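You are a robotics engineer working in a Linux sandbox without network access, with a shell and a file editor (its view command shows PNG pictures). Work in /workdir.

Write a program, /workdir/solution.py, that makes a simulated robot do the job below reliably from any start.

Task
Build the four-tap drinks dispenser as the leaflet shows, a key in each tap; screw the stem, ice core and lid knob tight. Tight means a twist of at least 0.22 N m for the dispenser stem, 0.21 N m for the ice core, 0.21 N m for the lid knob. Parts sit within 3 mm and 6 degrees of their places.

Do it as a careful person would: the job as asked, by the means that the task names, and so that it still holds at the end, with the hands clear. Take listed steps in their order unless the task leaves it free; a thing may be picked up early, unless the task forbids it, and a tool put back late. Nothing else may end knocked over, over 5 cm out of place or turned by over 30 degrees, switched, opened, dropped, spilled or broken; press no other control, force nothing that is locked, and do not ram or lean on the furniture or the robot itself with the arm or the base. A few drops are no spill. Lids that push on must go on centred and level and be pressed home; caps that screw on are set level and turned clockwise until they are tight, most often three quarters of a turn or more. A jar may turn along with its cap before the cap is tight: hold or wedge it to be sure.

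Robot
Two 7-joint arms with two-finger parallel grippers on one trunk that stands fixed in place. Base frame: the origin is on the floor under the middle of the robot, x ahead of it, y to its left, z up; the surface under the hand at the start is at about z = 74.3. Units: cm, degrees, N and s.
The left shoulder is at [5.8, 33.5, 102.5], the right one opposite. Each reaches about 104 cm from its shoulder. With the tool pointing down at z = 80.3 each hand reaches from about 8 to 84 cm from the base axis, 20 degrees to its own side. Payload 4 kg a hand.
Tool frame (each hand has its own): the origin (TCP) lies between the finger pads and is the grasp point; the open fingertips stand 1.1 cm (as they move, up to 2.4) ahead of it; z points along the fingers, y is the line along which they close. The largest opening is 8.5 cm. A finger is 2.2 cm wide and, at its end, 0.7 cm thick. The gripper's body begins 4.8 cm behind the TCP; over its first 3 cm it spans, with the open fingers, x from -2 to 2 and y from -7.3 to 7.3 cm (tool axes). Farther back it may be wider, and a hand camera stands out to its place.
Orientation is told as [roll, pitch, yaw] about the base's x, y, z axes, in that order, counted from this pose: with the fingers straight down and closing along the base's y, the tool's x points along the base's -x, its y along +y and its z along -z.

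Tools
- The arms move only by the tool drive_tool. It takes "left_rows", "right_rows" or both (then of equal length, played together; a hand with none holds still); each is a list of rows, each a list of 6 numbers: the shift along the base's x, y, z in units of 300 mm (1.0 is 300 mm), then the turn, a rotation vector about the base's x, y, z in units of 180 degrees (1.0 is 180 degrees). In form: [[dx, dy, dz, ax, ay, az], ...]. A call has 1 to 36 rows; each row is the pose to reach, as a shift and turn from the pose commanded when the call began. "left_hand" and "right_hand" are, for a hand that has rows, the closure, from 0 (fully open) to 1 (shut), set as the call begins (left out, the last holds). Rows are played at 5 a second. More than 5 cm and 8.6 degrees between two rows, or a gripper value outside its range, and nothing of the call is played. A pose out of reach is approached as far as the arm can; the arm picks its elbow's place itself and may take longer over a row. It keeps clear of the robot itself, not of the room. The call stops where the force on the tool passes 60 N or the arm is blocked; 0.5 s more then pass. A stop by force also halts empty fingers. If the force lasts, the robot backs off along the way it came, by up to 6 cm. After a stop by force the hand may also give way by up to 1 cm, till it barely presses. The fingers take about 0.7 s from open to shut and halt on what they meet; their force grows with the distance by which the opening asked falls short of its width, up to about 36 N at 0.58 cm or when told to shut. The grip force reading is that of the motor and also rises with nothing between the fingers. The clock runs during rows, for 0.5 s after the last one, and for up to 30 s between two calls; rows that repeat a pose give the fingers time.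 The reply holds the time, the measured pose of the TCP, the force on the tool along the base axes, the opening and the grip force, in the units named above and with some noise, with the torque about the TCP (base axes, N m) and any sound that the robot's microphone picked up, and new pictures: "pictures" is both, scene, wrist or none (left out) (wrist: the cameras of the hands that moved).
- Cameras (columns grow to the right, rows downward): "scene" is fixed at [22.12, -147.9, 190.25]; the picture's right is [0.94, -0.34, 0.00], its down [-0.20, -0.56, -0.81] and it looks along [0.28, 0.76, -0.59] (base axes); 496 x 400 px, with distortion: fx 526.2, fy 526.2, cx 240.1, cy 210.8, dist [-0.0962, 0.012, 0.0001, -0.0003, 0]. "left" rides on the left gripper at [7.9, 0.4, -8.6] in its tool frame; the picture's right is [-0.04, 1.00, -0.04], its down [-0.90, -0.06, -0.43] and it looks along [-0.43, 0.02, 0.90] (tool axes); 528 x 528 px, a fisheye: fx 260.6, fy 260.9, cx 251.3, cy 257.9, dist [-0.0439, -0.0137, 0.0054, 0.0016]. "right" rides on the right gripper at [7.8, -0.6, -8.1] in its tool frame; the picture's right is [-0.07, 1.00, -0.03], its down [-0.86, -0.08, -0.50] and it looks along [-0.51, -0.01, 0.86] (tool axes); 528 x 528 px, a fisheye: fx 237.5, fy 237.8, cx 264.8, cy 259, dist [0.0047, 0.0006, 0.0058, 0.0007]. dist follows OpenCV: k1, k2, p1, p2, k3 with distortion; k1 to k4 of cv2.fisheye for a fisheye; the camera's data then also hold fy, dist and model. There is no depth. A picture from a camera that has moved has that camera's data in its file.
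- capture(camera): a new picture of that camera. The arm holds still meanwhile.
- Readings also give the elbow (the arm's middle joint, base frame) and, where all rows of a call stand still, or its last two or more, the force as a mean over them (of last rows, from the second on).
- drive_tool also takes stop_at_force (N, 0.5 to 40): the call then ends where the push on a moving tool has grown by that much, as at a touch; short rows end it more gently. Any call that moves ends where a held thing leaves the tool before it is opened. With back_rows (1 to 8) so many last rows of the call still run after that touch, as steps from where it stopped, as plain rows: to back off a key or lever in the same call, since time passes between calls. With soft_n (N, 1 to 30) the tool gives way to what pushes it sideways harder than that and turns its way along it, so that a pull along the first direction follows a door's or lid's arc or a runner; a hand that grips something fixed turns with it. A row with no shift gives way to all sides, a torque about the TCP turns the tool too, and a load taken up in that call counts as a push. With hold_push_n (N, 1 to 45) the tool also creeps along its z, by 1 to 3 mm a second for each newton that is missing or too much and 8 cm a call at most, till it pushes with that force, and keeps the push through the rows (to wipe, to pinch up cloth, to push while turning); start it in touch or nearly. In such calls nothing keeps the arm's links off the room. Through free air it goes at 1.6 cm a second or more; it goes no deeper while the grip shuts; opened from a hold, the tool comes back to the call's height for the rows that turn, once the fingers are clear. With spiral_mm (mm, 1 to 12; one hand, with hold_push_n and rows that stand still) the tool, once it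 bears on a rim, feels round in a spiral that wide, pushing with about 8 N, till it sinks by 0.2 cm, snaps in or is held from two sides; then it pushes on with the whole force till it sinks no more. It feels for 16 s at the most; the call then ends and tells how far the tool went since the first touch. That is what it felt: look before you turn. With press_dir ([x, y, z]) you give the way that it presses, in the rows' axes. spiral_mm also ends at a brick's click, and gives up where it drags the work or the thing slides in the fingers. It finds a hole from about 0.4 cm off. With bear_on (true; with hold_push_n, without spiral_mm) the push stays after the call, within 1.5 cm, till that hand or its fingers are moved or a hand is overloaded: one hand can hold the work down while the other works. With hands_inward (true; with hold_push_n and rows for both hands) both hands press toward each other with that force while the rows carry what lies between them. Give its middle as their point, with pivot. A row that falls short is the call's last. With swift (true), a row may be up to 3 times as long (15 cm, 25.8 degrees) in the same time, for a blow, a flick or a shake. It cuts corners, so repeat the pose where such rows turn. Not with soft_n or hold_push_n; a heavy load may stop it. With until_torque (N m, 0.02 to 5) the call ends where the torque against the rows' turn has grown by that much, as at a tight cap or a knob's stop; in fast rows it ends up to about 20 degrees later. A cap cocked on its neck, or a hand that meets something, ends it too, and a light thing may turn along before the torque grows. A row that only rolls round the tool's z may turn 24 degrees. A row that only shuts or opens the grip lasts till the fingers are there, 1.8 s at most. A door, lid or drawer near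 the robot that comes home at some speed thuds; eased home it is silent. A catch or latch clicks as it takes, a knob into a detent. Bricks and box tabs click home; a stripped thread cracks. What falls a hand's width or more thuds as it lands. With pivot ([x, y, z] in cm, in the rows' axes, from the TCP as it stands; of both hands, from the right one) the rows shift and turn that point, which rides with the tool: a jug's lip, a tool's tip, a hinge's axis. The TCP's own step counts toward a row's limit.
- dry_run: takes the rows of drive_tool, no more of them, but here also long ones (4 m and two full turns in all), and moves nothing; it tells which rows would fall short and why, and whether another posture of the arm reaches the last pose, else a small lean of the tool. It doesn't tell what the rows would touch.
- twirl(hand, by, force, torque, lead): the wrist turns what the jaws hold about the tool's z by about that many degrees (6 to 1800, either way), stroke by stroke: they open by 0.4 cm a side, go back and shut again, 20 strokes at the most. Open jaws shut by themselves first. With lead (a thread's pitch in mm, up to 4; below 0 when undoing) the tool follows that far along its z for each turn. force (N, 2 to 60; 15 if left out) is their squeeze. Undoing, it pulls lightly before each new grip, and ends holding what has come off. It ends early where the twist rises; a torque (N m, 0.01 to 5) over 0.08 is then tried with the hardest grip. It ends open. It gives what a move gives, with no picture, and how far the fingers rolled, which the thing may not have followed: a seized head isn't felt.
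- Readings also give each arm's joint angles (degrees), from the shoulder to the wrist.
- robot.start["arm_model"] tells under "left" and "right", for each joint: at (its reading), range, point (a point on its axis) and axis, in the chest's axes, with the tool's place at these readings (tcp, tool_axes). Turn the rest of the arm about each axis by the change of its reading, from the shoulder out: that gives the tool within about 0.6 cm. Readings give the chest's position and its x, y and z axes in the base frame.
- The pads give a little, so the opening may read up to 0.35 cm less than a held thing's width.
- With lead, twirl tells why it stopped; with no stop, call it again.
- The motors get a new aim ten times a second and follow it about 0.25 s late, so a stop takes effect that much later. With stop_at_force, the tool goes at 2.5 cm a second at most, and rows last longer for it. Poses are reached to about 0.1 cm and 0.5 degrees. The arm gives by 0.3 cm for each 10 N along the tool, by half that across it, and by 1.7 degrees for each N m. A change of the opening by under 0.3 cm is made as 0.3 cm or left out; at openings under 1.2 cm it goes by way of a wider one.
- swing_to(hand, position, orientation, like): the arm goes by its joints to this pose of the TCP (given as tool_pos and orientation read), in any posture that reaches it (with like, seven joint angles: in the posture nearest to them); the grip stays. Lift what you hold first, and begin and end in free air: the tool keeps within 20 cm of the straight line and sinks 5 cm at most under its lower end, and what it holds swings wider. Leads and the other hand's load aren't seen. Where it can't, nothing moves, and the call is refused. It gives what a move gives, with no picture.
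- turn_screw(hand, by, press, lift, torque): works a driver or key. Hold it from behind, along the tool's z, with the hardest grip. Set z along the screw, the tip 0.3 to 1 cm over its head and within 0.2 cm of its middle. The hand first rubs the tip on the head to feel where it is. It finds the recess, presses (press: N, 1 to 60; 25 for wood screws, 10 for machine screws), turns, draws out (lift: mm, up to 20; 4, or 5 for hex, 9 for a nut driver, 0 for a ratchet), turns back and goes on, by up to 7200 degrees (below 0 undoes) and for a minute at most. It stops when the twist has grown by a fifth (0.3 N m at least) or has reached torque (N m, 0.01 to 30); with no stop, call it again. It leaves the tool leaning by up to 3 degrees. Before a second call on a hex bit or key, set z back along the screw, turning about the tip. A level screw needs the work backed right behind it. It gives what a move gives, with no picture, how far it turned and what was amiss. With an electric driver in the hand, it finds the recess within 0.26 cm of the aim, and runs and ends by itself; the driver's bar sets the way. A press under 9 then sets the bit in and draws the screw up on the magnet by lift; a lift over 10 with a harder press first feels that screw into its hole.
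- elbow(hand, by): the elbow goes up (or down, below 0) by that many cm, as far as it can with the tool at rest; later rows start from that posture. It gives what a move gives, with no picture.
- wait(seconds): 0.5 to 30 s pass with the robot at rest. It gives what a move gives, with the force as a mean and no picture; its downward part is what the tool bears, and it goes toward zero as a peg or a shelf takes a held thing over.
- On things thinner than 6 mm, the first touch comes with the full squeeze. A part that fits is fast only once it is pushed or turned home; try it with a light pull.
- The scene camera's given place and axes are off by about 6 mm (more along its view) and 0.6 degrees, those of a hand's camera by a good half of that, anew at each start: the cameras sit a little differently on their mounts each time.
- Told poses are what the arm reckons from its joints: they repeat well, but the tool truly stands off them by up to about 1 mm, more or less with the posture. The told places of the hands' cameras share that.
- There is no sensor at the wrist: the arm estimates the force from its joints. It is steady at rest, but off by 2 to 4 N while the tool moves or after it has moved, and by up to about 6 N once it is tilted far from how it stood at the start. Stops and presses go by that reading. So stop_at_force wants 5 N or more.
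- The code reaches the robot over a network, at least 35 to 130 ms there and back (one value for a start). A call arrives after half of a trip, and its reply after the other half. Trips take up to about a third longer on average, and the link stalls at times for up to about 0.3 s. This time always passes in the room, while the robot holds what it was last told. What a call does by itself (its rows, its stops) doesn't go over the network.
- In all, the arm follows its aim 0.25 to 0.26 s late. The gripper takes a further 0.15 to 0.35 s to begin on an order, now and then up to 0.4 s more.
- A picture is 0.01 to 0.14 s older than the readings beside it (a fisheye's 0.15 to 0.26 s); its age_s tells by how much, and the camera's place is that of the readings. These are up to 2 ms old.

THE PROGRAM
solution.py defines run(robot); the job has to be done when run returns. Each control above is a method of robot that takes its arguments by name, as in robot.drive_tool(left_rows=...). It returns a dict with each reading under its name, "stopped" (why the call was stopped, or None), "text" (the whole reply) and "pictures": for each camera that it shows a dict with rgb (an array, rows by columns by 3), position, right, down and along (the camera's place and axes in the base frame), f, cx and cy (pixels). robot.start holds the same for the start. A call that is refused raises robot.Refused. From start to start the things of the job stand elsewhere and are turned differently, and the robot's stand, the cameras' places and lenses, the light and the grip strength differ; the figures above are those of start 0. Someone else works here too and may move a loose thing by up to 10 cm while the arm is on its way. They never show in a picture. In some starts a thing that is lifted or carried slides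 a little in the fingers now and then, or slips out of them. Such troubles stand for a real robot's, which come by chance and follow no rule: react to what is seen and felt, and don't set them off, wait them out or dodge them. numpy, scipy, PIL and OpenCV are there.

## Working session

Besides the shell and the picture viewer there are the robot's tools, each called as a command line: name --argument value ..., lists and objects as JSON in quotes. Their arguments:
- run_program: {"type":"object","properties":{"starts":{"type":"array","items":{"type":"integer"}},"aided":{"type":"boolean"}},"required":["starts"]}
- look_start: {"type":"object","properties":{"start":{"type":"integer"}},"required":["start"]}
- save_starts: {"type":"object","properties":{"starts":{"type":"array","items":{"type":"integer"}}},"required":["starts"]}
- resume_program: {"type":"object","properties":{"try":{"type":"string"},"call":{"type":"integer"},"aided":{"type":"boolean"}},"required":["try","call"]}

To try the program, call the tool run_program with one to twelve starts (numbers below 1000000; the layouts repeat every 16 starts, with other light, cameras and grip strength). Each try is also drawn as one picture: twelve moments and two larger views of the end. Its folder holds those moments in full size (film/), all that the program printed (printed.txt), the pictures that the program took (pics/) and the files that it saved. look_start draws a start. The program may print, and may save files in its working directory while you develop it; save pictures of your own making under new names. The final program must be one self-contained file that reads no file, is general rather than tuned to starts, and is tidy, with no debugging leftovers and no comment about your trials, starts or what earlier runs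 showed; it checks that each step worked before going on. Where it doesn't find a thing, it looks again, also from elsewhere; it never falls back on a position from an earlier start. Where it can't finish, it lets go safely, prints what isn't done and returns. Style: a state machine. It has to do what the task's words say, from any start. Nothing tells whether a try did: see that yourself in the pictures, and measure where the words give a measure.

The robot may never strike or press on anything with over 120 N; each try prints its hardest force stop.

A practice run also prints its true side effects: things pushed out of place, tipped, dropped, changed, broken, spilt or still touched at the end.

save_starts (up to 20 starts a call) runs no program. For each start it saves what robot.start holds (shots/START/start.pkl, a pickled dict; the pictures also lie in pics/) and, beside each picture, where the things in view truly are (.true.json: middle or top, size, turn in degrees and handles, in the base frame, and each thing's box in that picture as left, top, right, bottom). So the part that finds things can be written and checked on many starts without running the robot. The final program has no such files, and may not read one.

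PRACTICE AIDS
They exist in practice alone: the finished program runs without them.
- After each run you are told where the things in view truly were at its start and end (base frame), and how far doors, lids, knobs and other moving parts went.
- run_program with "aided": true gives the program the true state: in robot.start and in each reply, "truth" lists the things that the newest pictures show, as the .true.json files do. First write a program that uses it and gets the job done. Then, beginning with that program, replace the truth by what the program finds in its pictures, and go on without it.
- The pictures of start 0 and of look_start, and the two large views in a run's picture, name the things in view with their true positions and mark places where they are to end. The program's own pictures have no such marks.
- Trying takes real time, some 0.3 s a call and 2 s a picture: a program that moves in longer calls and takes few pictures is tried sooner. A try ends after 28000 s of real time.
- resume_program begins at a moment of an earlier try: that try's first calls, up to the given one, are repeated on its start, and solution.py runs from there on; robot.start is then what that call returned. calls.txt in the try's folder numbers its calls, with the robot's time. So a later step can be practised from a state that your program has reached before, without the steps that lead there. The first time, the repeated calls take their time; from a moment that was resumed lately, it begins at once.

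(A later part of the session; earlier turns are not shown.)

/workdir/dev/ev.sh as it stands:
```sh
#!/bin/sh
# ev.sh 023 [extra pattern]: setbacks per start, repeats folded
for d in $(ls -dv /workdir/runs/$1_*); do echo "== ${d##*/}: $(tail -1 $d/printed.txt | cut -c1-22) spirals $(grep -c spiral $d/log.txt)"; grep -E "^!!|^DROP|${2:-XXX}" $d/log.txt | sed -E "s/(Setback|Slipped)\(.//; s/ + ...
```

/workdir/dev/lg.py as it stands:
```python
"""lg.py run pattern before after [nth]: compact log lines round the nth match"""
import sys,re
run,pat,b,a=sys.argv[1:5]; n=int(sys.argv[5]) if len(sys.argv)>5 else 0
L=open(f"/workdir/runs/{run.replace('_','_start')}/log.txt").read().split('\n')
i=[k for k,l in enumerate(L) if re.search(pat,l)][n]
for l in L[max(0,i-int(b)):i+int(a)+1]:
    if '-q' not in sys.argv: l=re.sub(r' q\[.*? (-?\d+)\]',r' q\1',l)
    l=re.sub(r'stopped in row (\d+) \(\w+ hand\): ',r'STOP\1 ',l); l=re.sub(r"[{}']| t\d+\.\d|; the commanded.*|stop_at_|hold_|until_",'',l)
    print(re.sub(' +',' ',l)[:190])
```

run_program --starts '[65,67,69,72,76]' --aided true

```text
start 65: the program ran to its end; ended at 1361 s after 388 calls; force stops 0; side effects: none; picture: runs/048_start65/film.png
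truly, at the start (base frame, cm): dispenser foot middle [67.6, -15.4, 77.2], turned -114.0 degrees; drip pan middle [80.2, 8.4, 75.1], turned -107.0 degrees; drip grid middle [77.3, -29.6, 75.5], turned -92.0 degrees; tap ring middle [63.2, 21.5, 76.2], turned -39.0 degrees; tap key middle [55.8, -26.4, 76.6], turned -33.0 degrees; tap key middle [56.5, -30.8, 76.6], turned -75.0 degrees; tap key middle [57.3, -35.2, 76.6], turned -147.0 degrees; tap key middle [58.1, -39.6, 76.6], turned 35.0 degrees; rubber seal middle [53.6, -0.9, 75.7], turned -86.0 degrees; glass globe middle [88.5, 25.6, 78.6], turned -67.0 degrees; strainer ring middle [60.9, -54.1, 75.1], turned -74.0 degrees; dispenser lid middle [77.5, -51.6, 76.3], turned -92.0 degrees; dispenser stem middle [64.3, 4.9, 80.3], turned -93.0 degrees; ice core middle [67.2, -41.3, 80.5], turned -65.0 degrees; lid knob middle [63.6, -29.5, 75.9], turned -88.0 degrees; key block middle [56.9, -33.0, 75.2], turned -80.0 degrees
truly, at the end (base frame, cm): drip pan middle [61.0, -12.9, 76.7], turned -123.0 degrees; drip grid middle [61.0, -12.7, 77.4], turned -75.0 degrees; tap ring middle [61.0, -12.7, 86.2], turned -33.0 degrees; tap key middle [55.4, -13.3, 78.1], turned -126.0 degrees; tap key middle [64.8, -6.8, 88.2], turned -33.0 degrees; tap key middle [66.9, -16.6, 88.2], turned -124.0 degrees; tap key middle [55.1, -8.9, 88.2], turned 57.0 degrees; rubber seal middle [61.1, -12.7, 88.3], turned -118.0 degrees; glass globe middle [61.0, -12.8, 92.8], turned -113.0 degrees; strainer ring middle [60.9, -54.1, 75.1], turned -74.0 degrees; dispenser lid middle [77.5, -51.6, 76.3], turned -92.0 degrees; dispenser stem middle [61.0, -12.8, 84.6], turned 42.0 degrees; ice core middle [61.0, -12.8, 95.3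], turned 67.0 degrees; lid knob middle [63.6, -29.5, 75.9], turned -88.0 degrees
Not done: key, strainer, lid, knob

start 67: the program ran to its end; ended at 1023 s after 347 calls; force stops 0; side effects: none; picture: runs/048_start67/film.png
truly, at the start (base frame, cm): dispenser foot middle [72.2, -22.4, 76.4], turned -59.0 degrees; drip pan middle [85.5, -1.6, 74.5], turned -67.0 degrees; drip grid middle [76.8, -42.6, 74.9], turned -104.0 degrees; tap ring middle [66.3, 19.2, 75.5], turned -74.0 degrees; tap key middle [56.3, -37.2, 75.9], turned 65.0 degrees; tap key middle [55.7, -41.3, 75.9], turned -26.0 degrees; tap key middle [55.2, -45.5, 75.9], turned 173.0 degrees; tap key middle [54.6, -49.6, 75.9], turned 24.0 degrees; rubber seal middle [60.6, -3.7, 75.0], turned 52.0 degrees; glass globe middle [91.6, 18.7, 77.7], turned -140.0 degrees; strainer ring middle [57.8, -57.5, 74.5], turned -86.0 degrees; dispenser lid middle [74.6, -61.4, 75.6], turned -102.0 degrees; dispenser stem middle [68.9, -4.8, 79.4], turned -139.0 degrees; ice core middle [63.9, -47.6, 79.6], turned -120.0 degrees; lid knob middle [63.2, -40.1, 75.3], turned -104.0 degrees; key block middle [55.4, -43.4, 74.6], turned -98.0 degrees
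truly, at the end (base frame, cm): drip pan middle [64.9, -23.0, 76.0], turned -84.0 degrees; drip grid middle [65.0, -23.0, 76.6], turned -94.0 degrees; tap ring middle [64.9, -23.0, 84.9], turned -109.0 degrees; tap key middle [71.1, -25.2, 86.7], turned 70.0 degrees; tap key middle [62.7, -29.2, 86.7], turned -19.0 degrees; tap key middle [67.1, -16.7, 86.7], turned 161.0 degrees; tap key middle [58.6, -20.8, 86.7], turned 71.0 degrees; rubber seal middle [64.9, -23.0, 86.9], turned 39.0 degrees; glass globe middle [64.9, -23.0, 91.0], turned -172.0 degrees; strainer ring middle [64.9, -23.0, 88.3], turned -65.0 degrees; dispenser lid middle [64.9, -23.0, 96.2], turned -73.0 degrees; dispenser stem middle [64.9, -23.0, 83.4], turned -178.0 degrees; ice core middle [64.9, -23.0, 93.4], turned -155.0 degrees; lid knob middle [64.9, -23.0, 99.5], turned -175.0 degrees; key block middle [55.4, -43.4, 74.6], turned -98.0 degrees
The dispenser is built.

start 69: the program ran to its end; ended at 949 s after 314 calls; force stops 0; side effects: none; picture: runs/048_start69/film.png
truly, at the start (base frame, cm): dispenser foot middle [75.6, -14.2, 76.5], turned -90.0 degrees; drip pan middle [80.4, 3.4, 74.5], turned -102.0 degrees; drip grid middle [72.1, -35.5, 74.9], turned -71.0 degrees; tap ring middle [67.3, 15.4, 75.5], turned -67.0 degrees; tap key middle [50.9, -30.7, 75.9], turned -79.0 degrees; tap key middle [50.6, -35.0, 75.9], turned -1.0 degrees; tap key middle [50.3, -39.3, 75.9], turned -157.0 degrees; tap key middle [49.9, -43.6, 75.9], turned 95.0 degrees; rubber seal middle [62.2, -16.0, 75.1], turned -69.0 degrees; glass globe middle [91.3, 17.2, 77.8], turned -89.0 degrees; strainer ring middle [49.6, -55.0, 74.5], turned -142.0 degrees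; dispenser lid middle [74.7, -53.9, 75.6], turned -84.0 degrees; dispenser stem middle [58.5, 4.8, 79.5], turned -122.0 degrees; ice core middle [58.4, -41.3, 79.7], turned -91.0 degrees; lid knob middle [58.0, -22.1, 75.2], turned -94.0 degrees; key block middle [50.4, -37.1, 74.6], turned -94.0 degrees
truly, at the end (base frame, cm): drip pan middle [57.9, -3.0, 76.0], turned -130.0 degrees; drip grid middle [58.1, -2.9, 76.7], turned -45.0 degrees; tap ring middle [58.0, -3.0, 85.2], turned -99.0 degrees; tap key middle [64.8, -4.1, 87.2], turned -100.0 degrees; tap key middle [56.9, -9.8, 87.2], turned -10.0 degrees; tap key middle [51.2, -1.9, 87.2], turned -98.0 degrees; tap key middle [59.1, 3.8, 87.2], turned 173.0 degrees; rubber seal middle [58.0, -2.9, 87.3], turned -64.0 degrees; glass globe middle [57.9, -2.9, 91.6], turned -145.0 degrees; strainer ring middle [58.0, -3.0, 88.8], turned -86.0 degrees; dispenser lid middle [58.0, -2.9, 97.0], turned -40.0 degrees; dispenser stem middle [58.0, -3.0, 83.7], turned -140.0 degrees; ice core middle [58.0, -3.0, 94.0], turned -113.0 degrees; lid knob middle [58.0, -3.0, 100.4], turned -15.0 degrees
The dispenser is built.

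start 72: the program ran to its end; ended at 1014 s after 330 calls; force stops 0; side effects: none; picture: runs/048_start72/film.png
truly, at the start (base frame, cm): dispenser foot middle [67.3, 0.7, 76.0], turned -98.0 degrees; drip pan middle [89.7, 20.7, 74.0], turned -83.0 degrees; drip grid middle [85.1, -16.3, 74.4], turned -54.0 degrees; tap ring middle [87.5, -34.6, 75.1], turned -16.0 degrees; tap key middle [60.5, -10.9, 75.5], turned -159.0 degrees; tap key middle [61.2, -15.2, 75.5], turned -59.0 degrees; tap key middle [61.9, -19.6, 75.5], turned 23.0 degrees; tap key middle [62.6, -23.9, 75.5], turned -173.0 degrees; rubber seal middle [54.9, 14.7, 74.6], turned 91.0 degrees; glass globe middle [75.0, 43.8, 77.4], turned -77.0 degrees; strainer ring middle [73.6, -38.6, 74.0], turned -77.0 degrees; dispenser lid middle [58.1, 33.9, 75.1], turned -52.0 degrees; dispenser stem middle [59.5, 22.3, 79.2], turned -86.0 degrees; ice core middle [69.2, -23.6, 79.3], turned -96.0 degrees; lid knob middle [67.6, -11.3, 74.8], turned -75.0 degrees; seal rest middle [55.1, 14.6, 73.8], turned -97.0 degrees
truly, at the end (base frame, cm): drip pan middle [56.8, 1.9, 75.6], turned -143.0 degrees; drip grid middle [57.0, 2.0, 76.3], turned -15.0 degrees; tap ring middle [56.9, 1.9, 85.0], turned 25.0 degrees; tap key middle [60.0, -4.4, 86.9], turned -155.0 degrees; tap key middle [63.3, 4.9, 86.9], turned -64.0 degrees; tap key middle [50.6, -1.1, 86.9], turned 115.0 degrees; tap key middle [53.9, 8.2, 86.9], turned -155.0 degrees; glass globe middle [56.9, 1.9, 91.5], turned -130.0 degrees; strainer ring middle [57.0, 1.9, 88.6], turned -34.0 degrees; dispenser lid middle [57.0, 1.9, 97.0], turned -83.0 degrees; dispenser stem middle [56.9, 1.9, 83.4],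 turned 123.0 degrees; ice core middle [56.9, 1.9, 93.9], turned 114.0 degrees; lid knob middle [56.9, 1.9, 100.4], turned -97.0 degrees
The dispenser is built.

start 76: the program ran to its end; ended at 909 s after 312 calls; force stops 0; side effects: none; picture: runs/048_start76/film.png
truly, at the start (base frame, cm): dispenser foot middle [76.1, -17.6, 75.7], turned -75.0 degrees; drip pan middle [82.7, -1.0, 73.9], turned -100.0 degrees; drip grid middle [77.8, -37.2, 74.2], turned -89.0 degrees; tap ring middle [70.9, 21.9, 74.9], turned -76.0 degrees; tap key middle [56.2, -19.9, 75.2], turned -21.0 degrees; tap key middle [55.0, -23.9, 75.2], turned -159.0 degrees; tap key middle [53.8, -27.9, 75.2], turned 134.0 degrees; tap key middle [52.7, -31.9, 75.2], turned 109.0 degrees; rubber seal middle [60.4, -9.6, 74.4], turned 99.0 degrees; glass globe middle [89.2, 21.3, 77.0], turned -144.0 degrees; strainer ring middle [54.5, -51.3, 73.9], turned -92.0 degrees; dispenser lid middle [76.2, -52.0, 74.9], turned -101.0 degrees; dispenser stem middle [68.0, -0.9, 78.7], turned -95.0 degrees; ice core middle [63.0, -40.5, 78.9], turned -100.0 degrees; lid knob middle [61.8, -32.8, 74.6], turned -93.0 degrees; key block middle [54.4, -25.9, 73.9], turned -106.0 degrees
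truly, at the end (base frame, cm): dispenser foot middle [58.1, -52.8, 75.7], turned -95.0 degrees; drip pan middle [58.0, -52.9, 75.3], turned -75.0 degrees; drip grid middle [58.1, -52.9, 76.0], turned -111.0 degrees; tap ring middle [58.1, -52.9, 84.2], turned -109.0 degrees; tap key middle [60.2, -46.6, 86.1], turned -19.0 degrees; tap key middle [55.9, -59.2, 86.1], turned 161.0 degrees; tap key middle [51.7, -50.7, 86.1], turned 70.0 degrees; tap key middle [64.4, -55.0, 86.1], turned 71.0 degrees; rubber seal middle [58.0, -52.9, 86.2], turned 52.0 degrees; glass globe middle [58.1, -52.7, 90.4], turned 150.0 degrees; strainer ring middle [58.1, -52.8, 87.6], turned -90.0 degrees; dispenser lid middle [58.0, -52.8, 95.6], turned -114.0 degrees; dispenser stem middle [58.1, -52.8, 82.7], turned 146.0 degrees; ice core middle [58.1, -52.8, 92.7], turned 132.0 degrees; lid knob middle [58.1, -52.8, 98.8], turned -71.0 degrees
The dispenser is built.
```

```bash
cd /workdir/dev && ./ev.sh 048 'KEYS|FOUND' 110 && python t_jolt.py 048 3 | cut -c1-220 | head -40
```

```text
== 048_start65: Not done: key, straine spirals 2
!! approach drip pan: it is not where it was')
 FOUND v[21, 22, 23] drip pan m0.75 lean 0 rise 0.0 err[-0.03 0.07 -0.06] tilt 0
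4 !! lower seal: it caught on the way down')
 KEYS v[89, 90, 91, 92] ring -0.2 57:-8.1/-7 147:10.7/13 -33:3.1/2
 KEYS v[93, 94, 95, 96] ring -0.2 57:0.5/0 147:0.1/0 -33:0.1/-1
 KEYS v[127, 128, 129, 130] ring -0.2 57:1.5/0 147:-0.7/0 -33:-0.7/-1
 KEYS v[164, 165, 166, 167] ring -0.0 57:0.9/0 147:-0.9/0 -33:0.1/-1
== 048_start67: The dispenser is built spirals 1
!! approach tap ring: it is not where it was')
 FOUND v[38, 39, 40] tap ring m0.65 lean 0 rise 0.0 err[ 0.1 0.13 -0.07] tilt 0
!! lower seal: it caught on the way down')
 KEYS v[87, 88, 89, 90] ring -0.3 -18:-5.6/-5 72:11.0/9 162:18.2/16 -108:6.3/5
 KEYS v[91, 92, 93, 94] ring -0.3 -18:-1.5/-1 72:0.8/0 162:-2.0/0 -108:1.8/0
!! lower strainer: it caught on the way down')
 KEYS v[111, 112, 113, 114] ring -1.0 -20:-0.8/-1 70:0.8/0 160:0.0/0 -110:2.1/0
== 048_start69: The dispenser is built spirals 1
!! lower seal: it caught on the way down')
 KEYS v[89, 90, 91, 92] ring 0.2 -9:-0.2/0 81:1.7/3 171:1.4/2 -99:-0.5/-1
!! approach strainer: it is not where it was')
 FOUND v[94, 95, 96] strainer m0.67 lean 0 rise 0.0 err[ 0.01 0. -0.2 ] tilt 0
!! lower strainer: it caught on the way down')
 KEYS v[113, 114, 115, 116] ring 0.1 -9:-0.0/-1 81:1.5/2 171:-0.4/1 -99:0.6/-1
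== 048_start72: The dispenser is built spirals 1
4 !! lower seal: it caught on the way down')
 KEYS v[84, 85, 86, 87] ring 0.1 116:-1.7/0 -154:1.7/0 -64:0.0/0 26:0.3/1
!! approach knob: it is not where it was')
 FOUND v[99, 100, 101] knob m0.81 lean 0 rise 0.0 err[-0.02 0.06 0.01] tilt 0
 KEYS v[107, 108, 109, 110] ring 1.0 116:-1.6/0 -154:1.4/0 -64:-1.5/0 26:-1.1/1
== 048_start76: The dispenser is built spirals 0
 KEYS v[90, 91, 92, 93] ring 1.4 -17:1.2/0 73:-0.0/0 163:-2.2/-1 -107:-1.4/0
 KEYS v[109, 110, 111, 112] ring 0.4 -19:1.9/0 71:0.0/0 161:-1.2/-1 -109:0.2/0
048 65 [-8, 2, 12] 3(+0.00) 30(-0.03) 1(+0.00)
048 67 [-7, 7, 5, 17] 115(-0.06) 13(-0.04) 4(+0.00)
048 69 [0, 0, 1, 1] 246(-0.08) 168(-0.06) 6(-0.01)
048 72 [0, 0, 0, 0] 249(-0.14) 22(-0.03) 3(+0.00)
048 76 [0, 1, -2, 1] 239(-0.03) 218(-0.06) 5(+0.00)
```

View /workdir/runs/048_start65/film.png

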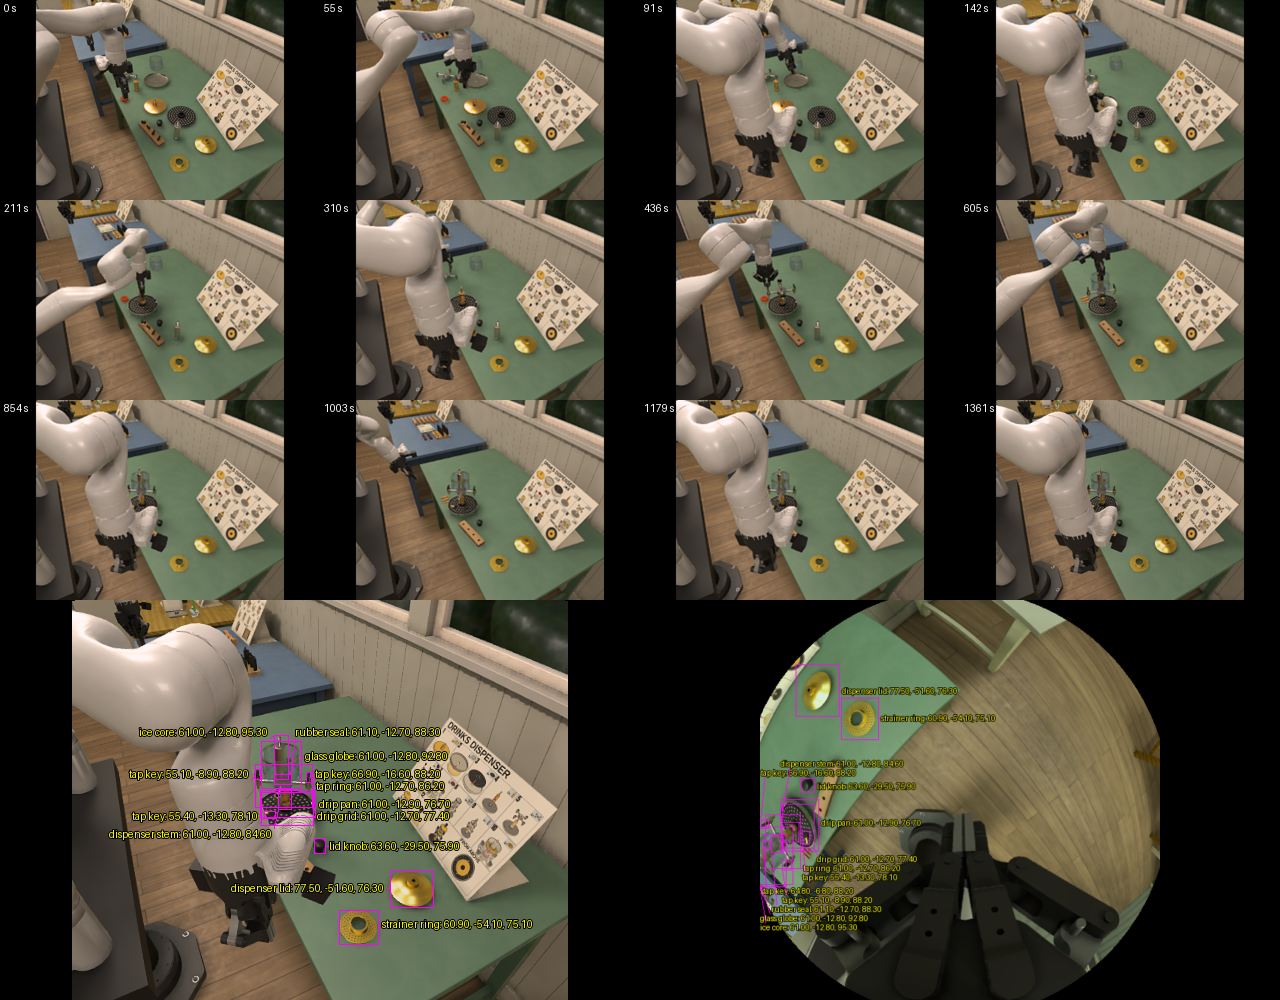

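```bash
cd /workdir/dev && python lg.py 048_65 'KEYS' 62 0 | cut -c1-190
```

```text
 fit v[84] ice core m0.69 d[ 0.19 -0.05 0. ] err[ 0.07 -0.16 -0.04] tilt 0
 c192 r 4 [67.21 -41.47 87.07] [-0.1 0.3 179.8] F[-1.0 2.9 0.9] T[-0.39 -0.14 0.06] g5.0/0.1 q-10 
 c193 r 3 force: 12 [67.28 -41.41 83.05] [-0.2 -0.1 -179.9] F[0.2 1.0 1.3] T[-0.15 0.04 0.23] g5.0/0.0 q-10 
 c194 r 6 [67.29 -41.48 83.06] [-0.1 -0.1 -179.9] F[0.4 1.2 0.6] T[-0.25 -0.09 0.1] g3.11/44.7 q-10 
 c195 r 4 [67.33 -41.43 86.55] [-0.2 -0.1 -179.9] F[0.6 1.7 -2.4] T[-0.34 -0.05 -0.11] g3.11/44.7 q-9 
 hold v86 ice core m0.59 err[ 0.11 -0.05 -0.05] tilt 0 SLID m0.69 d[-0.01 -0. -0.24] a[ 0. -0.47 0. ] err[ 0.1 -0.05 0.19] tilt 0
 c196 r 17 [54.95 -15.75 106.72] [0.2 0.2 -150.0] F[-1.4 1.3 -0.9] T[-0.35 -0.21 0.1] g3.11/44.6 q-8 
 hold v87 ice core m0.70 err[0.05 0.01 0.16] tilt 0
 fit v[87] stem m0.78 d[ 0.03 -0.15 -0. ] err[-0.01 -0.04 -0.06] tilt 0
 c197 r 11 [60.97 -12.91 100.12] [0.2 0.2 -150.0] F[1.9 1.2 -1.9] T[-0.22 0.12 -0.04] g3.11/45.0 q-8 
 c198 r 16 force: 6 [61.08 -12.84 98.19] [0.1 0.2 -150.0] F[1.8 1.3 -1.0] T[-0.06 0.22 -0.06] g3.11/44.3 q-9 STOP14 the force on the tool changed by as much as was asked
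 c199 r 19 push_n: 5 [60.98 -12.95 98.13] [0.1 0.3 69.6] F[2.6 1.8 3.0] T[-0.17 0.44 0.07] g3.11/45.1 q-135 
 c200 r 4 [60.99 -12.94 98.14] [0.1 0.3 69.6] F[1.7 0.4 -2.0] T[-0.11 0.32 0.05] g4.51/0.1 q-135 
 c201 r 14 [60.98 -12.96 97.78] [0.4 -0.1 -5.5] F[1.4 0.1 -3.0] T[-0.02 0.11 0.04] g4.51/0.1 q126 
 c202 r 1 [60.96 -12.87 98.15] [-0.1 0.1 -5.9] F[2.3 1.1 -3.1] T[-0.25 0.38 -0.03] g4.51/0.0 q126 
 c203 r 6 [60.97 -12.87 98.18] [-0.1 0.1 -5.9] F[2.4 1.6 -2.8] T[-0.23 0.37 -0.01] g3.11/45.2 q126 
 c204 r 19 push_n: 5 torque: 0.3 [61.02 -12.94 98.06] [-0.1 0.2 84.4] F[-0.8 0.8 4.3] T[-0.3 0.28 0.15] g3.11/45.3 q-118 
 c205 r 4 [61.02 -12.94 98.06] [-0.1 0.2 84.4] F[0.5 1.0 -1.5] T[-0.28 0.14 0.14] g4.51/0.1 q-118 
 c206 r 14 [61.04 -12.88 97.69] [0.2 -0.2 -7.3] F[0.4 1.0 -1.2] T[-0.18 0.0 -0.03] g4.51/0.1 q125 
 c207 r 1 [61.01 -12.8 98.06] [-0.3 0.0 -7.4] F[0.2 1.8 -2.0] T[-0.33 -0.01 -0.11] g4.51/0.2 q125 
 c208 r 6 [60.95 -12.85 98.03] [-0.4 0.0 -7.4] F[1.5 0.1 -1.5] T[-0.25 0.31 0.02] g3.11/44.8 q125 
 c209 r 19 push_n: 5 torque: 0.3 [61.01 -12.94 97.93] [-0.2 0.4 82.5] F[0.2 -2.0 7.1] T[-0.22 0.27 0.13] g3.11/44.9 q-120 
 c210 r 4 [61.0 -12.94 97.93] [-0.2 0.4 82.4] F[1.9 1.0 0.0] T[-0.08 0.37 0.1] g4.51/0.1 q-120 
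 c211 r 14 [60.97 -12.74 97.38] [0.6 0.2 -7.3] F[0.5 2.0 -0.8] T[-0.35 -0.02 0.11] g4.51/0.1 q126 
 c212 r 1 [61.01 -12.84 98.01] [-0.1 -0.2 -7.9] F[-0.3 1.5 -2.1] T[-0.19 0.02 -0.06] g4.51/0.1 q126 
 c213 r 6 [61.06 -12.89 97.98] [-0.1 -0.2 -7.9] F[0.4 1.9 -1.2] T[-0.4 0.21 -0.11] g3.11/45.2 q126 
 c214 r 19 push_n: 5 torque: 0.3 [61.02 -12.86 97.89] [0.0 0.0 93.2] F[1.8 1.4 -0.1] T[-0.3 0.21 -0.13] g3.11/44.9 q-108 STOP19 the torque grew by the amount asked
 c215 r 4 [61.02 -12.86 97.89] [0.0 0.0 93.2] F[1.8 1.4 -0.4] T[-0.29 0.21 0.01] g4.51/0.1 q-108 
 c216 r 13 [61.05 -12.91 97.87] [0.0 0.0 -8.5] F[1.3 -1.2 0.0] T[0.05 0.26 0.03] g4.51/0.1 q126 
 c217 r 1 [61.05 -12.91 97.89] [0.0 0.0 -8.8] F[1.5 -0.9 0.0] T[0.05 0.32 0.01] g4.51/0.1 q126 
 c218 r 6 [61.05 -12.9 97.9] [0.0 0.0 -8.8] F[1.7 -0.4 0.1] T[0.04 0.27 -0.01] g3.15/45.0 q126 
 c219 r 19 push_n: 5 torque: 0.3 [61.05 -12.91 97.9] [0.0 -0.1 -18.6] F[0.2 2.6 0.0] T[-0.29 0.18 -0.24] g3.15/45.2 q117 STOP2 the torque grew by the amount asked
 c220 r 4 [61.05 -12.91 97.9] [0.0 0.0 -18.1] F[0.3 1.7 -0.8] T[-0.22 0.1 -0.01] g4.55/0.2 q117 
 c221 r 3 [61.03 -12.91 97.93] [0.1 -0.1 14.9] F[1.2 0.1 -0.6] T[-0.06 0.06 -0.05] g4.55/0.0 q146 
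 c222 r 1 [61.03 -12.9 97.91] [0.1 -0.1 14.7] F[1.1 0.2 -0.5] T[-0.07 0.05 -0.05] g4.55/0.0 q146 
 c223 r 6 [61.03 -12.9 97.87] [0.1 -0.1 14.7] F[0.6 0.5 -0.3] T[-0.04 0.07 0.02] g3.15/44.3 q146 
 c224 r 19 push_n: 5 torque: 0.3 [61.05 -12.9 97.87] [0.1 -0.2 11.9] F[0.2 2.8 -2.2] T[-0.34 -0.06 -0.3] g3.15/44.7 q143 STOP1 the torque grew by the amount asked
 c225 r 5 [61.09 -12.87 97.9] [0.3 -0.1 3.7] F[2.0 2.9 -0.4] T[-0.12 -0.04 0.16] g3.15/45.0 q136 
 c226 r 4 [61.07 -12.9 97.89] [0.3 -0.1 3.7] F[-0.3 1.2 -0.6] T[-0.17 -0.05 0.11] g4.55/0.0 q136 
 c227 r 2 [61.05 -12.92 97.9] [-0.1 0.0 18.1] F[2.6 0.8 -1.1] T[-0.18 0.37 0.1] g4.55/0.0 q148 
 c228 r 1 [60.98 -12.89 97.85] [-0.1 0.0 17.9] F[2.8 -0.1 -1.7] T[0.09 0.37 0.12] g4.55/0.1 q148 
 c229 r 6 [60.99 -12.88 97.84] [0.0 0.0 17.6] F[2.3 0.8 -1.3] T[-0.11 0.34 0.1] g3.15/44.7 q148 
 c230 r 19 push_n: 5 torque: 0.3 [60.95 -12.82 97.81] [0.2 0.1 -14.2] F[1.3 1.4 -0.2] T[-0.01 0.2 -0.39] g3.15/45.5 q118 STOP3 the torque grew by the amount asked
 c231 r 4 [60.95 -12.82 97.8] [0.2 0.1 -13.2] F[1.8 -0.6 0.4] T[0.06 0.21 0.04] g4.55/0.0 q119 
 c232 r 3 [61.04 -12.83 97.78] [0.1 -0.3 18.2] F[1.4 -0.4 -2.6] T[0.06 0.24 0.03] g4.55/0.1 q148 
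 c233 r 1 [61.01 -12.96 97.76] [0.1 -0.3 17.6] F[1.2 -0.2 -2.9] T[-0.01 0.23 0.03] g4.55/0.1 q147 
 c234 r 6 [61.03 -12.83 97.83] [-0.1 -0.1 17.6] F[-0.6 2.8 -1.3] T[-0.13 -0.01 -0.05] g3.15/43.9 q148 
 c235 r 19 push_n: 5 torque: 0.3 [61.05 -12.82 97.83] [0.0 -0.2 16.5] F[-0.5 1.6 -0.4] T[0.04 0.1 -0.3] g3.15/44.4 q147 STOP1 the torque grew by the amount asked
 c236 r 5 [60.99 -12.84 97.83] [0.0 -0.1 9.2] F[1.6 -1.0 -1.8] T[0.14 0.21 0.55] g3.11/44.7 q140 
 c237 r 4 [60.99 -12.84 97.84] [0.0 -0.1 8.1] F[1.1 -1.1 -1.4] T[0.19 0.17 -0.07] g4.51/0.0 q139 
 c238 r 2 [61.04 -12.86 97.79] [0.1 -0.1 23.0] F[-1.7 1.7 -0.8] T[-0.37 -0.25 0.06] g4.51/0.0 q152 
 c239 r 1 [61.06 -12.87 97.79] [0.1 -0.1 22.9] F[-1.8 1.6 -0.6] T[-0.33 -0.27 0.05] g4.51/0.2 q152 
 c240 r 6 [61.04 -12.83 97.88] [0.2 -0.1 22.9] F[0.3 3.7 -0.5] T[-0.27 -0.14 -0.02] g3.11/45.2 q152 heard: thud
 c241 r 5 [60.95 -12.84 97.87] [0.1 0.0 15.1] F[-1.8 3.5 -1.1] T[-0.38 -0.02 0.57] g3.15/45.2 q145 
 c242 r 4 [61.05 -12.87 97.88] [0.1 0.0 14.1] F[0.6 1.7 -1.1] T[-0.32 0.09 0.11] g4.55/0.1 q144 
 c243 r 4 [61.04 -12.85 101.89] [0.1 0.0 14.1] F[-0.3 1.4 -2.7] T[-0.2 -0.22 -0.09] g4.55/0.1 q147 
 fit v[88] ice core m0.47 d[0.06 0.18 0. ] err[ 0.09 0.09 -0.05] tilt 0
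 c244 r 36 [65.23 -3.37 96.86] [0.0 0.2 135.8] F[-0.5 0.7 0.4] T[-0.2 -0.04 0.03] g0.0/33.5 q-82 
 c245 r 4 [65.17 -3.24 95.73] [0.0 0.2 136.0] F[-0.8 0.3 0.7] T[-0.01 -0.11 0.17] g0.0/33.6 q-82 
 c246 r 17 [50.56 -6.91 92.72] [-0.2 0.1 -134.0] F[1.5 0.3 0.6] T[-0.02 0.1 0.09] g0.0/34.6 q-18 
 c247 r 13 [61.36 -24.92 92.73] [-0.1 0.0 -164.3] F[2.2 1.1 0.2] T[-0.21 0.28 0.09] g0.0/33.9 q-21 
 c248 r 19 [69.41 -13.74 95.96] [-0.1 -0.2 -74.1] F[0.9 -0.2 0.6] T[-0.11 0.09 0.02] g0.0/34.0 q73 
 KEYS v[89, 90, 91, 92] ring -0.2 57:-8.1/-7 147:10.7/13 -33:3.1/2
```

```bash
cd /workdir/dev && cat src/70_plan.py
```

```text
# ---------------------------------------------------------------- the leaflet

@dataclass(frozen=True)
class Part:
    """How a kind of part is held and where it goes, at the nominal size."""
    kind: str
    seat: float          # its bottom over the table once it is in place
    entry: float         # its bottom over the table where it can first catch on the way down
    support: str         # the built part by which it is aimed
    width: float         # what the fingers close on
    tips: float          # how far over its bottom the fingertips stay
    tilt: float = 45.0   # how far the hand may be tilted as it sets the part in
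    rim: float = 0.0     # the radius at which it is pinched by its wall
    waist: tuple = ()    # when it lies: how far along it is taken, and its width there
    twist: float = 0.0   # N m to which it is screwed
    weight: float = 3.0  # N
    rub: int = 0         # after so many misses it is rubbed round where it catches, till it sinks
    stir: float = 0.0    # the radius at which it is led round as it sinks into a rim
    offers: int = 8      # after so many misses it is put back and taken anew
    slack: float = 0.85  # a touch nearer to its seat than this means that it has gone in
    stop: float = -0.6   # how far over its seat the hand stops at the latest; it drops the rest of the way
    play: tuple = (0, 0, 1.3, 0, 15, 0)   # how it can slide and swing in the fingers


NEVER = 99
LEAFLET = [
    Part("foot", 0.0, 1.0, "", 2.26, 1.75, weight=14.8, rub=NEVER),
    Part("drip pan", 1.55, 5.4, "foot", 0.45, 0.38, tilt=38, rim=8.15, rub=NEVER, play=(0, 0, 0, 8, 8, 8)),
    Part("drip grid", 1.85, 5.4, "foot", 3.6, 1.3),
    Part("stem", 4.07, 5.4, "foot", 3.39, 5.7, tilt=0, waist=(4.1, 3.0), twist=0.22),
    Part("tap ring", 9.6, 13.85, "stem", 4.82, 1.8),
    *[Part("key", 11.5, 13.2, "tap ring", 0.75, 2.15, tilt=30, waist=(2.85, 2.44), rub=NEVER, slack=1.35,
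           play=(0,) * 6)] * 4,
    Part("seal", 13.2, 15.65, "tap ring", 4.52, 0.03, tilt=20, rub=4, slack=0.7, stop=0.3),
    Part("globe", 13.7, 15.65, "stem", 0.69, 5.6, tilt=50, rim=4.6, rub=NEVER, play=(0, 0, 1.3, 0, 8, 8)),
    Part("ice core", 14.2, 15.65, "stem", 3.03, 6.2, tilt=0, waist=(5.0, 3.0), twist=0.21),
    Part("strainer", 14.2, 26.1, "ice core", 4.11, 0.45, tilt=0, rub=NEVER, slack=6.35, stop=4.9),
    Part("lid", 21.23, 26.1, "ice core", 2.64, 2.55, rub=NEVER, stir=0.27, offers=4, slack=0.22),
    Part("knob", 24.97, 26.1, "ice core", 3.0, 1.0, tilt=0, waist=(2.15, 3.0), twist=0.21),
]
PARTS = {part.kind: part for part in LEAFLET}


# ---------------------------------------------------------------- planning

TILTS = (0, 10, 20, 30, 38, 45, 50)
SIDE_GRIPS = [(1.2, 0), (0.4, 0), (0.4, 25), (0.4, -25)]   # how far past a lying part's axis, and how far round it
END_GRIP_TILTS = (-20, -10, 0, 45)                         # for a key that has to go in beside the globe
OPENING, NARROW_OPENING, NUDGE_GAP = 1.8, 0.8, 0.7
UNWORKABLE = 1000.0


@dataclass
class Transfer:
    """One arm's carrying of one part, to its seat or to a spot on the table."""
    arm: Arm
    thing: Thing
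    width: float
    opening: float            # how much wider than the part the fingers come down
    grip: np.ndarray          # the tool's pose in the part's frame
    to_seat: bool
    cost: float
    goal: np.ndarray = None   # the part's pose when it is set down
    drawn: bool = False       # it is slid along the table

    @property
    def works(self):
        return self.cost < UNWORKABLE


def cheapest(moves):
    return min(moves, key=lambda move: move.cost)


def lies(thing):
    return bool(PARTS[thing.kind].waist) and lean(thing.pose) > 45


def pinch(point, width, yaw, tilt, across):
    """The tool's pose with its fingertips down at a point's level, and the point so far off their middle."""
    rise = (1.1 - abs(across)) * abs(math.sin(math.radians(tilt)))
    return frame(point + rise * UP, tool_axes(yaw, tilt)) @ frame([across, 0, -fingertip(width)])


def grips(thing, most_tilt):
    """The ways to hold a thing: its width there, an array of like tool poses in its frame, and a cost."""
    part, size, folds = PARTS[thing.kind], thing.size, thing.shape.folds
    if lies(thing):
        point, width = thing.point(part.waist[0] * UP), part.waist[1] * size
        for (depth, roll), tilt, side in product(SIDE_GRIPS[:1 if folds else None], range(-50, 51, 10), (90, -90)):
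            tips = point - min(depth, point[2] - thing.floor - 0.1) * UP
            pose = pinch(tips, width, bearing(thing.pose[:3, 0]) + side, tilt, np.clip(tilt / 40, -1.1, 1.1))
            pose = turned(pose, roll * thing.pose[:3, 2], point)
            yield width, np.linalg.inv(thing.pose) @ pose[None], (depth < 1) * (4 + abs(tilt) / 5)
        return
    tilts = {sign * tilt for tilt in TILTS for sign in (1, -1 if lean(thing.pose) > 4 else 1) if tilt <= most_tilt}
    for tilt, side in product(sorted(tilts), (1, -1) if part.rim else (0,)):
        grip = pinch(size * np.array([0, side * part.rim, part.tips]), size * part.width, 45 * (folds == 4), tilt,
                     0 if part.rim else np.clip(tilt / 45, -0.55, 0.55))
        yield size * part.width, yawed(grip, 360 / (folds or 24), np.zeros(3)), 0
    for tilt in END_GRIP_TILTS if thing.kind == "key" else ():
        width = size * part.waist[1]
        yield width, yawed(pinch(size * part.tips * UP, width, 90, tilt, 0.55), 180, np.zeros(3)), 40


def excess(value, start, scale):
    """A cost that is 0 up to start, and 1 at a distance of scale beyond it."""
    return np.maximum((value - start) / scale, 0) ** 2


def strain(arm, poses, lift, weight, balls, pillars, floor):
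    """What it costs the arm to stand at each of the poses, over a floor, and to rise from there."""
    burden = arm.burden(poses, weight)
    lowest = (poses[:, 2, :3] @ balls[:, :3].T + poses[:, 2, 3:] - balls[:, 3] - 0.8 * (balls[:, 2] < -4)).min(1)
    cost = excess(burden, EASY_BURDEN, 1.5) + 1.5 * (1 + poses[:, 2, 2])
    cost += UNWORKABLE * ((burden > FULL_BURDEN) | (lowest < floor - 0.1) | (poses[:, 2, 2] > -0.42))
    for rise in (lift, 0):
        reach, forearm, bend, roll = arm.posture(frame(rise * UP) @ poses)
        cost += excess(reach, 66, 4) + excess(reach, 42, -6) + excess(bend, 35, -15) + excess(bend, 95, 12)
        cost += 0.3 * (roll / 100) ** 2 + excess(np.abs(roll), 115, 20)
        cost += UNWORKABLE * ((reach > FULL_REACH) | (bend < 12) | (bend > 110) | (np.abs(roll) > ROLL_LIMIT))
    pillars = pillars - [0, 0, 0, 2] * (pillars[:, 3:] < floor + 0.3)
    for n in np.nonzero(cost < UNWORKABLE)[0]:
        limb = [np.r_[-WRIST_BACK * UP - k * forearm[n] @ poses[n, :3, :3], 5.0] for k in (7, 14, 21)]
        room = clearance(poses[n:n + 1], np.vstack([balls, limb]), pillars)[0]
        cost[n] += excess(room, 1.6, -0.7) + UNWORKABLE * (room < 0.2)
    return cost


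class Planner:
    """Chooses the building site, and for each part an arm, a grip and, if need be, a stop on the way."""

    def __init__(self, scene, arms):
        self.scene, self.arms, self.site = scene, arms, None
        self.failed = []   # tool poses at which a grasp has come to nothing

    def seats(self, kind):
        """Where the next part of this kind may go."""
        scene, support = self.scene, self.scene.named(PARTS[kind].support)
        if kind == "key":
            return [seat for seat in scene.key_seats if all(apart(seat, thing.pose) > 2 for thing in scene.built)]
        return [frame([*(support.at if support else self.site)[:2], scene.table.z + PARTS[kind].seat * scene.size])]

    def goals(self, kind):
        """An array of the seats, each turned in every way that is allowed."""
        return np.vstack([yawed(seat, 180 if kind == "key" else 15) for seat in self.seats(kind)])

    def seated(self, thing):
        """Whether a part sits in its seat."""
        return (lean(thing.pose) < (2.5 if thing.kind == "lid" else 4)
                and any(np.linalg.norm(thing.at - seat[:3, 3]) < 0.4 for seat in self.seats(thing.kind)))

    def transfer(self, thing, goals=None, to_seat=False, without=()):
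        """The cheapest way to carry a thing in one go to one of some goals. Without goals, only to take hold of it."""
        scene, part, moves = self.scene, PARTS[thing.kind], []
        under = [other for other in scene.built if to_seat and LEAFLET.index(PARTS[other.kind]) <= LEAFLET.index(part)]
        beside = scene.pillars([thing, *without, *under])
        around = beside if to_seat and apart(thing.pose, goals[0]) < 1 else scene.pillars([thing, *without])
        lift = max([5.0] + [other.top[2] + 1 - goals[0, 2, 3] for other in under])
        weight = 0 if goals is None else part.weight * scene.size ** 3
        ways = grips(thing, part.tilt if to_seat else TILTS[-1])
        for arm, opening, (width, holds, extra) in product(self.arms, (OPENING, NARROW_OPENING), ways):
            balls, starts = hand_balls(round(width + opening, 1)), thing.pose @ holds
            costs = strain(arm, starts, 5.0, weight, balls, around, thing.floor) + extra + 5 * (OPENING - opening)
            for pose in self.failed:
                costs += 4 * (np.linalg.norm((starts - pose) * [1, 1, 1, 0.2], axis=(1, 2)) < 1)
            move = Transfer(arm, thing, width, opening, holds[costs.argmin()], to_seat, costs.min())
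            if goals is not None and move.works:
                costs = strain(arm, goals @ move.grip, lift, weight, balls, beside, scene.table.z)
                costs += np.abs(arm.posture(goals @ move.grip)[3] - arm.posture(thing.pose @ move.grip)[3]) / 150
                move.goal, move.cost = goals[costs.argmin()], move.cost + costs.min()
            moves.append(move)
        return cheapest(moves)

    def key_moves(self):
        """The moves of the cheapest way to share out the waiting keys among the empty taps."""
        seats = self.seats("key")
        moves = [[self.transfer(key, yawed(seat, 180), True) for seat in seats] for key in self.scene.waiting("key")]
        sharings = [[row[n] for row, n in zip(moves, order)] for order in permutations(range(len(seats)), len(moves))]
        return min(sharings, key=lambda sharing: sum(move.cost for move in sharing))

    def to_seat(self, thing):
        """The cheapest way to a part's seat; for the tap ring, with what the keys will cost then."""
        if thing.kind != "tap ring":
            return self.transfer(thing, self.goals(thing.kind), True)
        seat = self.seats(thing.kind)[0]
        moves = [self.transfer(thing, yawed(turned(seat, UP * yaw), 90), True) for yaw in range(0, 90, 15)]
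        for move in moves:
            if move.works:
                later = Planner(self.scene.with_built(thing, move.goal), self.arms)
                move.cost += sum(min(key.cost, 60) for key in later.key_moves()) / 4
        return cheapest(moves)

    def overreach(self, arm, kind, points, height, tilt):
        """Roughly, the wrist's distance beyond easy reach with a part's bottom at a height over the points."""
        part = PARTS[kind]
        sine, cosine = math.sin(math.radians(tilt)), math.cos(math.radians(tilt))
        length = WRIST_BACK + fingertip(part.width)
        level = np.linalg.norm(points[..., :2] - arm.shoulder[:2], axis=-1) - length * sine * (0.7 if SHAPES[kind].folds else 1)
        rise = self.scene.table.z + (height + part.tips) * self.scene.size + length * cosine - arm.shoulder[2]
        return np.hypot(level, rise) - EASY_REACH

    def best_site(self):
        """The spot to build on: within reach for every step, and with few parts to clear out of the way."""
        scene, foot = self.scene, self.scene.named("foot")
        spots = np.vstack([foot.at, level_grid((42, -62), (76, 62), 1.0, scene.table.z).reshape(-1, 3)])
        cost = 0.01 * np.linalg.norm(spots - foot.at, axis=1) + 0.5 * (np.arange(len(spots)) > 0)
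        cost += excess(scene.table.margin(spots), 9.5, -2) ** 2 + excess(room_at(spots, scene.leaflet), 16, -2)
        for thing in scene.fixtures + [thing for thing in scene.loose if thing is not foot]:
            room = room_at(spots, thing.pillars()) / scene.size
            if thing.kind in ("key block", "seal rest", "key"):
                cost += excess(room, {"key block": 10.2, "seal rest": 8.8, "key": 13.5}[thing.kind], -1.3) ** 2
            else:
                cost += np.minimum(excess(room, self.room_needed(thing) + 2, -2), 1.2)
        top = 0
        for part in dict.fromkeys(LEAFLET):
            thing, ways = scene.named(part.kind), []
            for arm in self.arms:
                relay = thing is not None and self.overreach(arm, part.kind, thing.at, 5, part.tilt) > 1.5
                beyond = self.overreach(arm, part.kind, spots, top + 1, part.tilt) + TAP_RADIUS * (part.kind == "key")
                ways.append(excess(beyond, -1, 3) ** 2 + relay * (UNWORKABLE if part.kind == "key" else 1.2))
            cost += np.min(ways, axis=0)
            top = max(top, part.seat + SHAPES[part.kind].height)
        return spots[cost.argmin()]

    @staticmethod
    def room_needed(thing):
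        """How far from the dispenser's axis a waiting part has to keep."""
        return {"drip pan": 7.7, "drip grid": 9.4, "stem": 9.6, "seal": 9.6}.get(thing.kind, 10.4)

    def in_the_way(self, thing):
        """Whether a waiting part stands too near the site, or has fallen over or onto something."""
        return thing.kind != "key" and (
            room_at(self.site, thing.pillars()) < self.room_needed(thing) * thing.size or lean(thing.pose) > 4
            or (thing.floor > self.scene.table.z + 0.3 and thing.kind != "seal"))

    def set_aside(self, thing, onward=False, lying=False):
        """Stand a thing on a free spot, or lay it there crosswise to the arm.

        With onward, the spot is one from which it can then be taken to its seat.
        """
        scene, site, part = self.scene, self.site, PARTS[thing.kind]
        model = thing.moved(frame(rotation=turn([thing.shape.leans[0] if lying else 0, 0, 0])))
        spots = level_grid((42, -70), (86, 70), 1.5, scene.table.z).reshape(-1, 3)
        arm = min(self.arms, key=lambda arm: np.linalg.norm(site - arm.shoulder))
        distance = np.linalg.norm(spots - thing.at, axis=1)
        room, margin = room_at(spots, scene.pillars([thing])), scene.table.margin(spots)
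        cost = 0.03 * distance + excess(distance, 6, -2) + excess(margin, model.radius + 5, -2)
        cost += excess(room, max(model.radius + 3, 8), -2.5) ** 2
        cost += excess(np.linalg.norm(spots - site, axis=1), 15 + model.radius, -2)
        cost += excess(self.overreach(arm, part.kind, spots, 5, 0 if lying else part.tilt / 2), -3, 3)
        cost += UNWORKABLE * ((np.minimum(room, margin) < model.radius + 1) | (not self.transfer(thing).works))
        moves = []
        while cost.min() < UNWORKABLE and len(moves) < 25 and not any(move.cost < 5 + len(moves) for move in moves):
            spot = spots[cost.argmin()]
            goals = yawed(model.resting(spot).pose, 15, spot)
            move = self.transfer(thing, goals[np.abs(goals[:, :3, 2] @ heading(bearing(spot - arm.shoulder))) < 0.4])
            if onward and move.works:
                move.cost += self.transfer(thing.moved(move.goal), self.goals(thing.kind), True, [thing]).cost
            move.cost += cost.min()
            moves.append(move)
            cost[np.linalg.norm(spots - spot, axis=1) < 6] = UNWORKABLE
        if moves and cheapest(moves).works:
            return cheapest(moves)
        return self.set_aside(thing, lying=True) if lies(thing) and not lying else None

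    def neighbours(self, thing):
        """The parts near a thing that can be set aside."""
        return [other for other in self.scene.loose
                if other is not thing and other.kind != "key" and apart(other.pose, thing.pose) < 22]

    def unblock(self, thing, seats=None):
        """Carry off a neighbour that keeps the hand from a thing, or from a grip that suits one of some seats."""
        def works(*without):
            return self.transfer(thing, seats, seats is not None, without).works

        others = self.neighbours(thing)
        if works() or not works(*others):
            return None
        others.sort(key=lambda other: (not works(other), apart(other.pose, thing.pose)))
        return next(filter(None, map(self.set_aside, others)), None)

    def draw_nearer(self, thing):
        """Slide a thing toward the shoulder that cannot lift it from so far, or first clear its way."""
        move, radius = self.transfer(thing), thing.radius + 0.8
        if not move.works:
            return None
        inward, pillars = bearing(move.arm.shoulder - thing.at), self.scene.pillars([thing])
        way = max((thing.at + np.outer([1.5, 3], heading(inward + angle)) for angle in (0, -25, 25, -50, 50)),
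                  key=lambda points: min(room_at(points, pillars).min(), radius))
        if room_at(way, pillars).min() >= radius:
            return replace(move, goal=frame(way[-1], thing.pose[:3, :3]), drawn=True)
        others = [other for other in self.neighbours(thing) if room_at(way, other.pillars()).min() < radius]
        return next(filter(None, map(self.set_aside, others)), None)

    def next_key(self):
        """The next move that brings a key nearer to a tap."""
        moves = self.key_moves()
        move = min(moves, key=lambda move: (not move.works, np.linalg.norm((move.thing.at - self.site)[:2])))
        if move.works:
            return move
        return self.unblock(move.thing, self.goals("key")) or self.set_aside(move.thing, onward=True)

    def nudges(self, askew):
        """For each askew key within reach: an arm, and the poses through which the sides of its fingers square it.

        They first brush past the blade's outer end, then press on its face, and draw back.
        """
        nudges, scene = [], self.scene
        for key, seat in askew:
            face, inward = key.moved(seat).point([0, -0.33, 2.75]), seat[:3, 1]
            poses = np.array([turned(pinch(face, NUDGE_GAP, bearing(-side * inward), side * tilt, -1.1 * side),
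                                     slant * inward, face)
                              for side, tilt, slant in product((1, -1), (-3, *TILTS), range(-24, 25, 8))])
            costs = np.array([strain(arm, poses, 5.0, 0, hand_balls(NUDGE_GAP), scene.pillars([key]), scene.table.z)
                              for arm in self.arms])
            if costs.min() < UNWORKABLE:
                arm, pose = self.arms[costs.min(1).argmin()], poses[costs.min(0).argmin()]
                aside = math.copysign(2.0, np.prod(key.pose[:3, 0] @ seat[:3, :2]))
                steps = [(aside, -0.55), (0, -0.55), (0, 0.2), (0, -1.0)]
                nudges.append((arm, [shifted(pose, seat[:3, :2] @ step) for step in steps]))
        return nudges

    def advance(self, kind):
        """The next move that brings a waiting part of this kind nearer to its seat."""
        scene = self.scene
        if scene.built or self.site is None:
            self.site = scene.built[0].at if scene.built else self.best_site()
        for thing in sorted(scene.loose, key=lambda thing: -thing.top[2]):
            if thing.kind != kind and self.in_the_way(thing) and (move := self.set_aside(thing) or self.unblock(thing)):
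                return move
        if kind == "key":
            return self.next_key()
        thing = scene.waiting(kind)[0]
        if lean(thing.pose) < 4 and (move := self.to_seat(thing)).works:
            return move
        return self.set_aside(thing, onward=True) or self.unblock(thing) or (self.draw_nearer(thing) if kind == "foot" else None)
```

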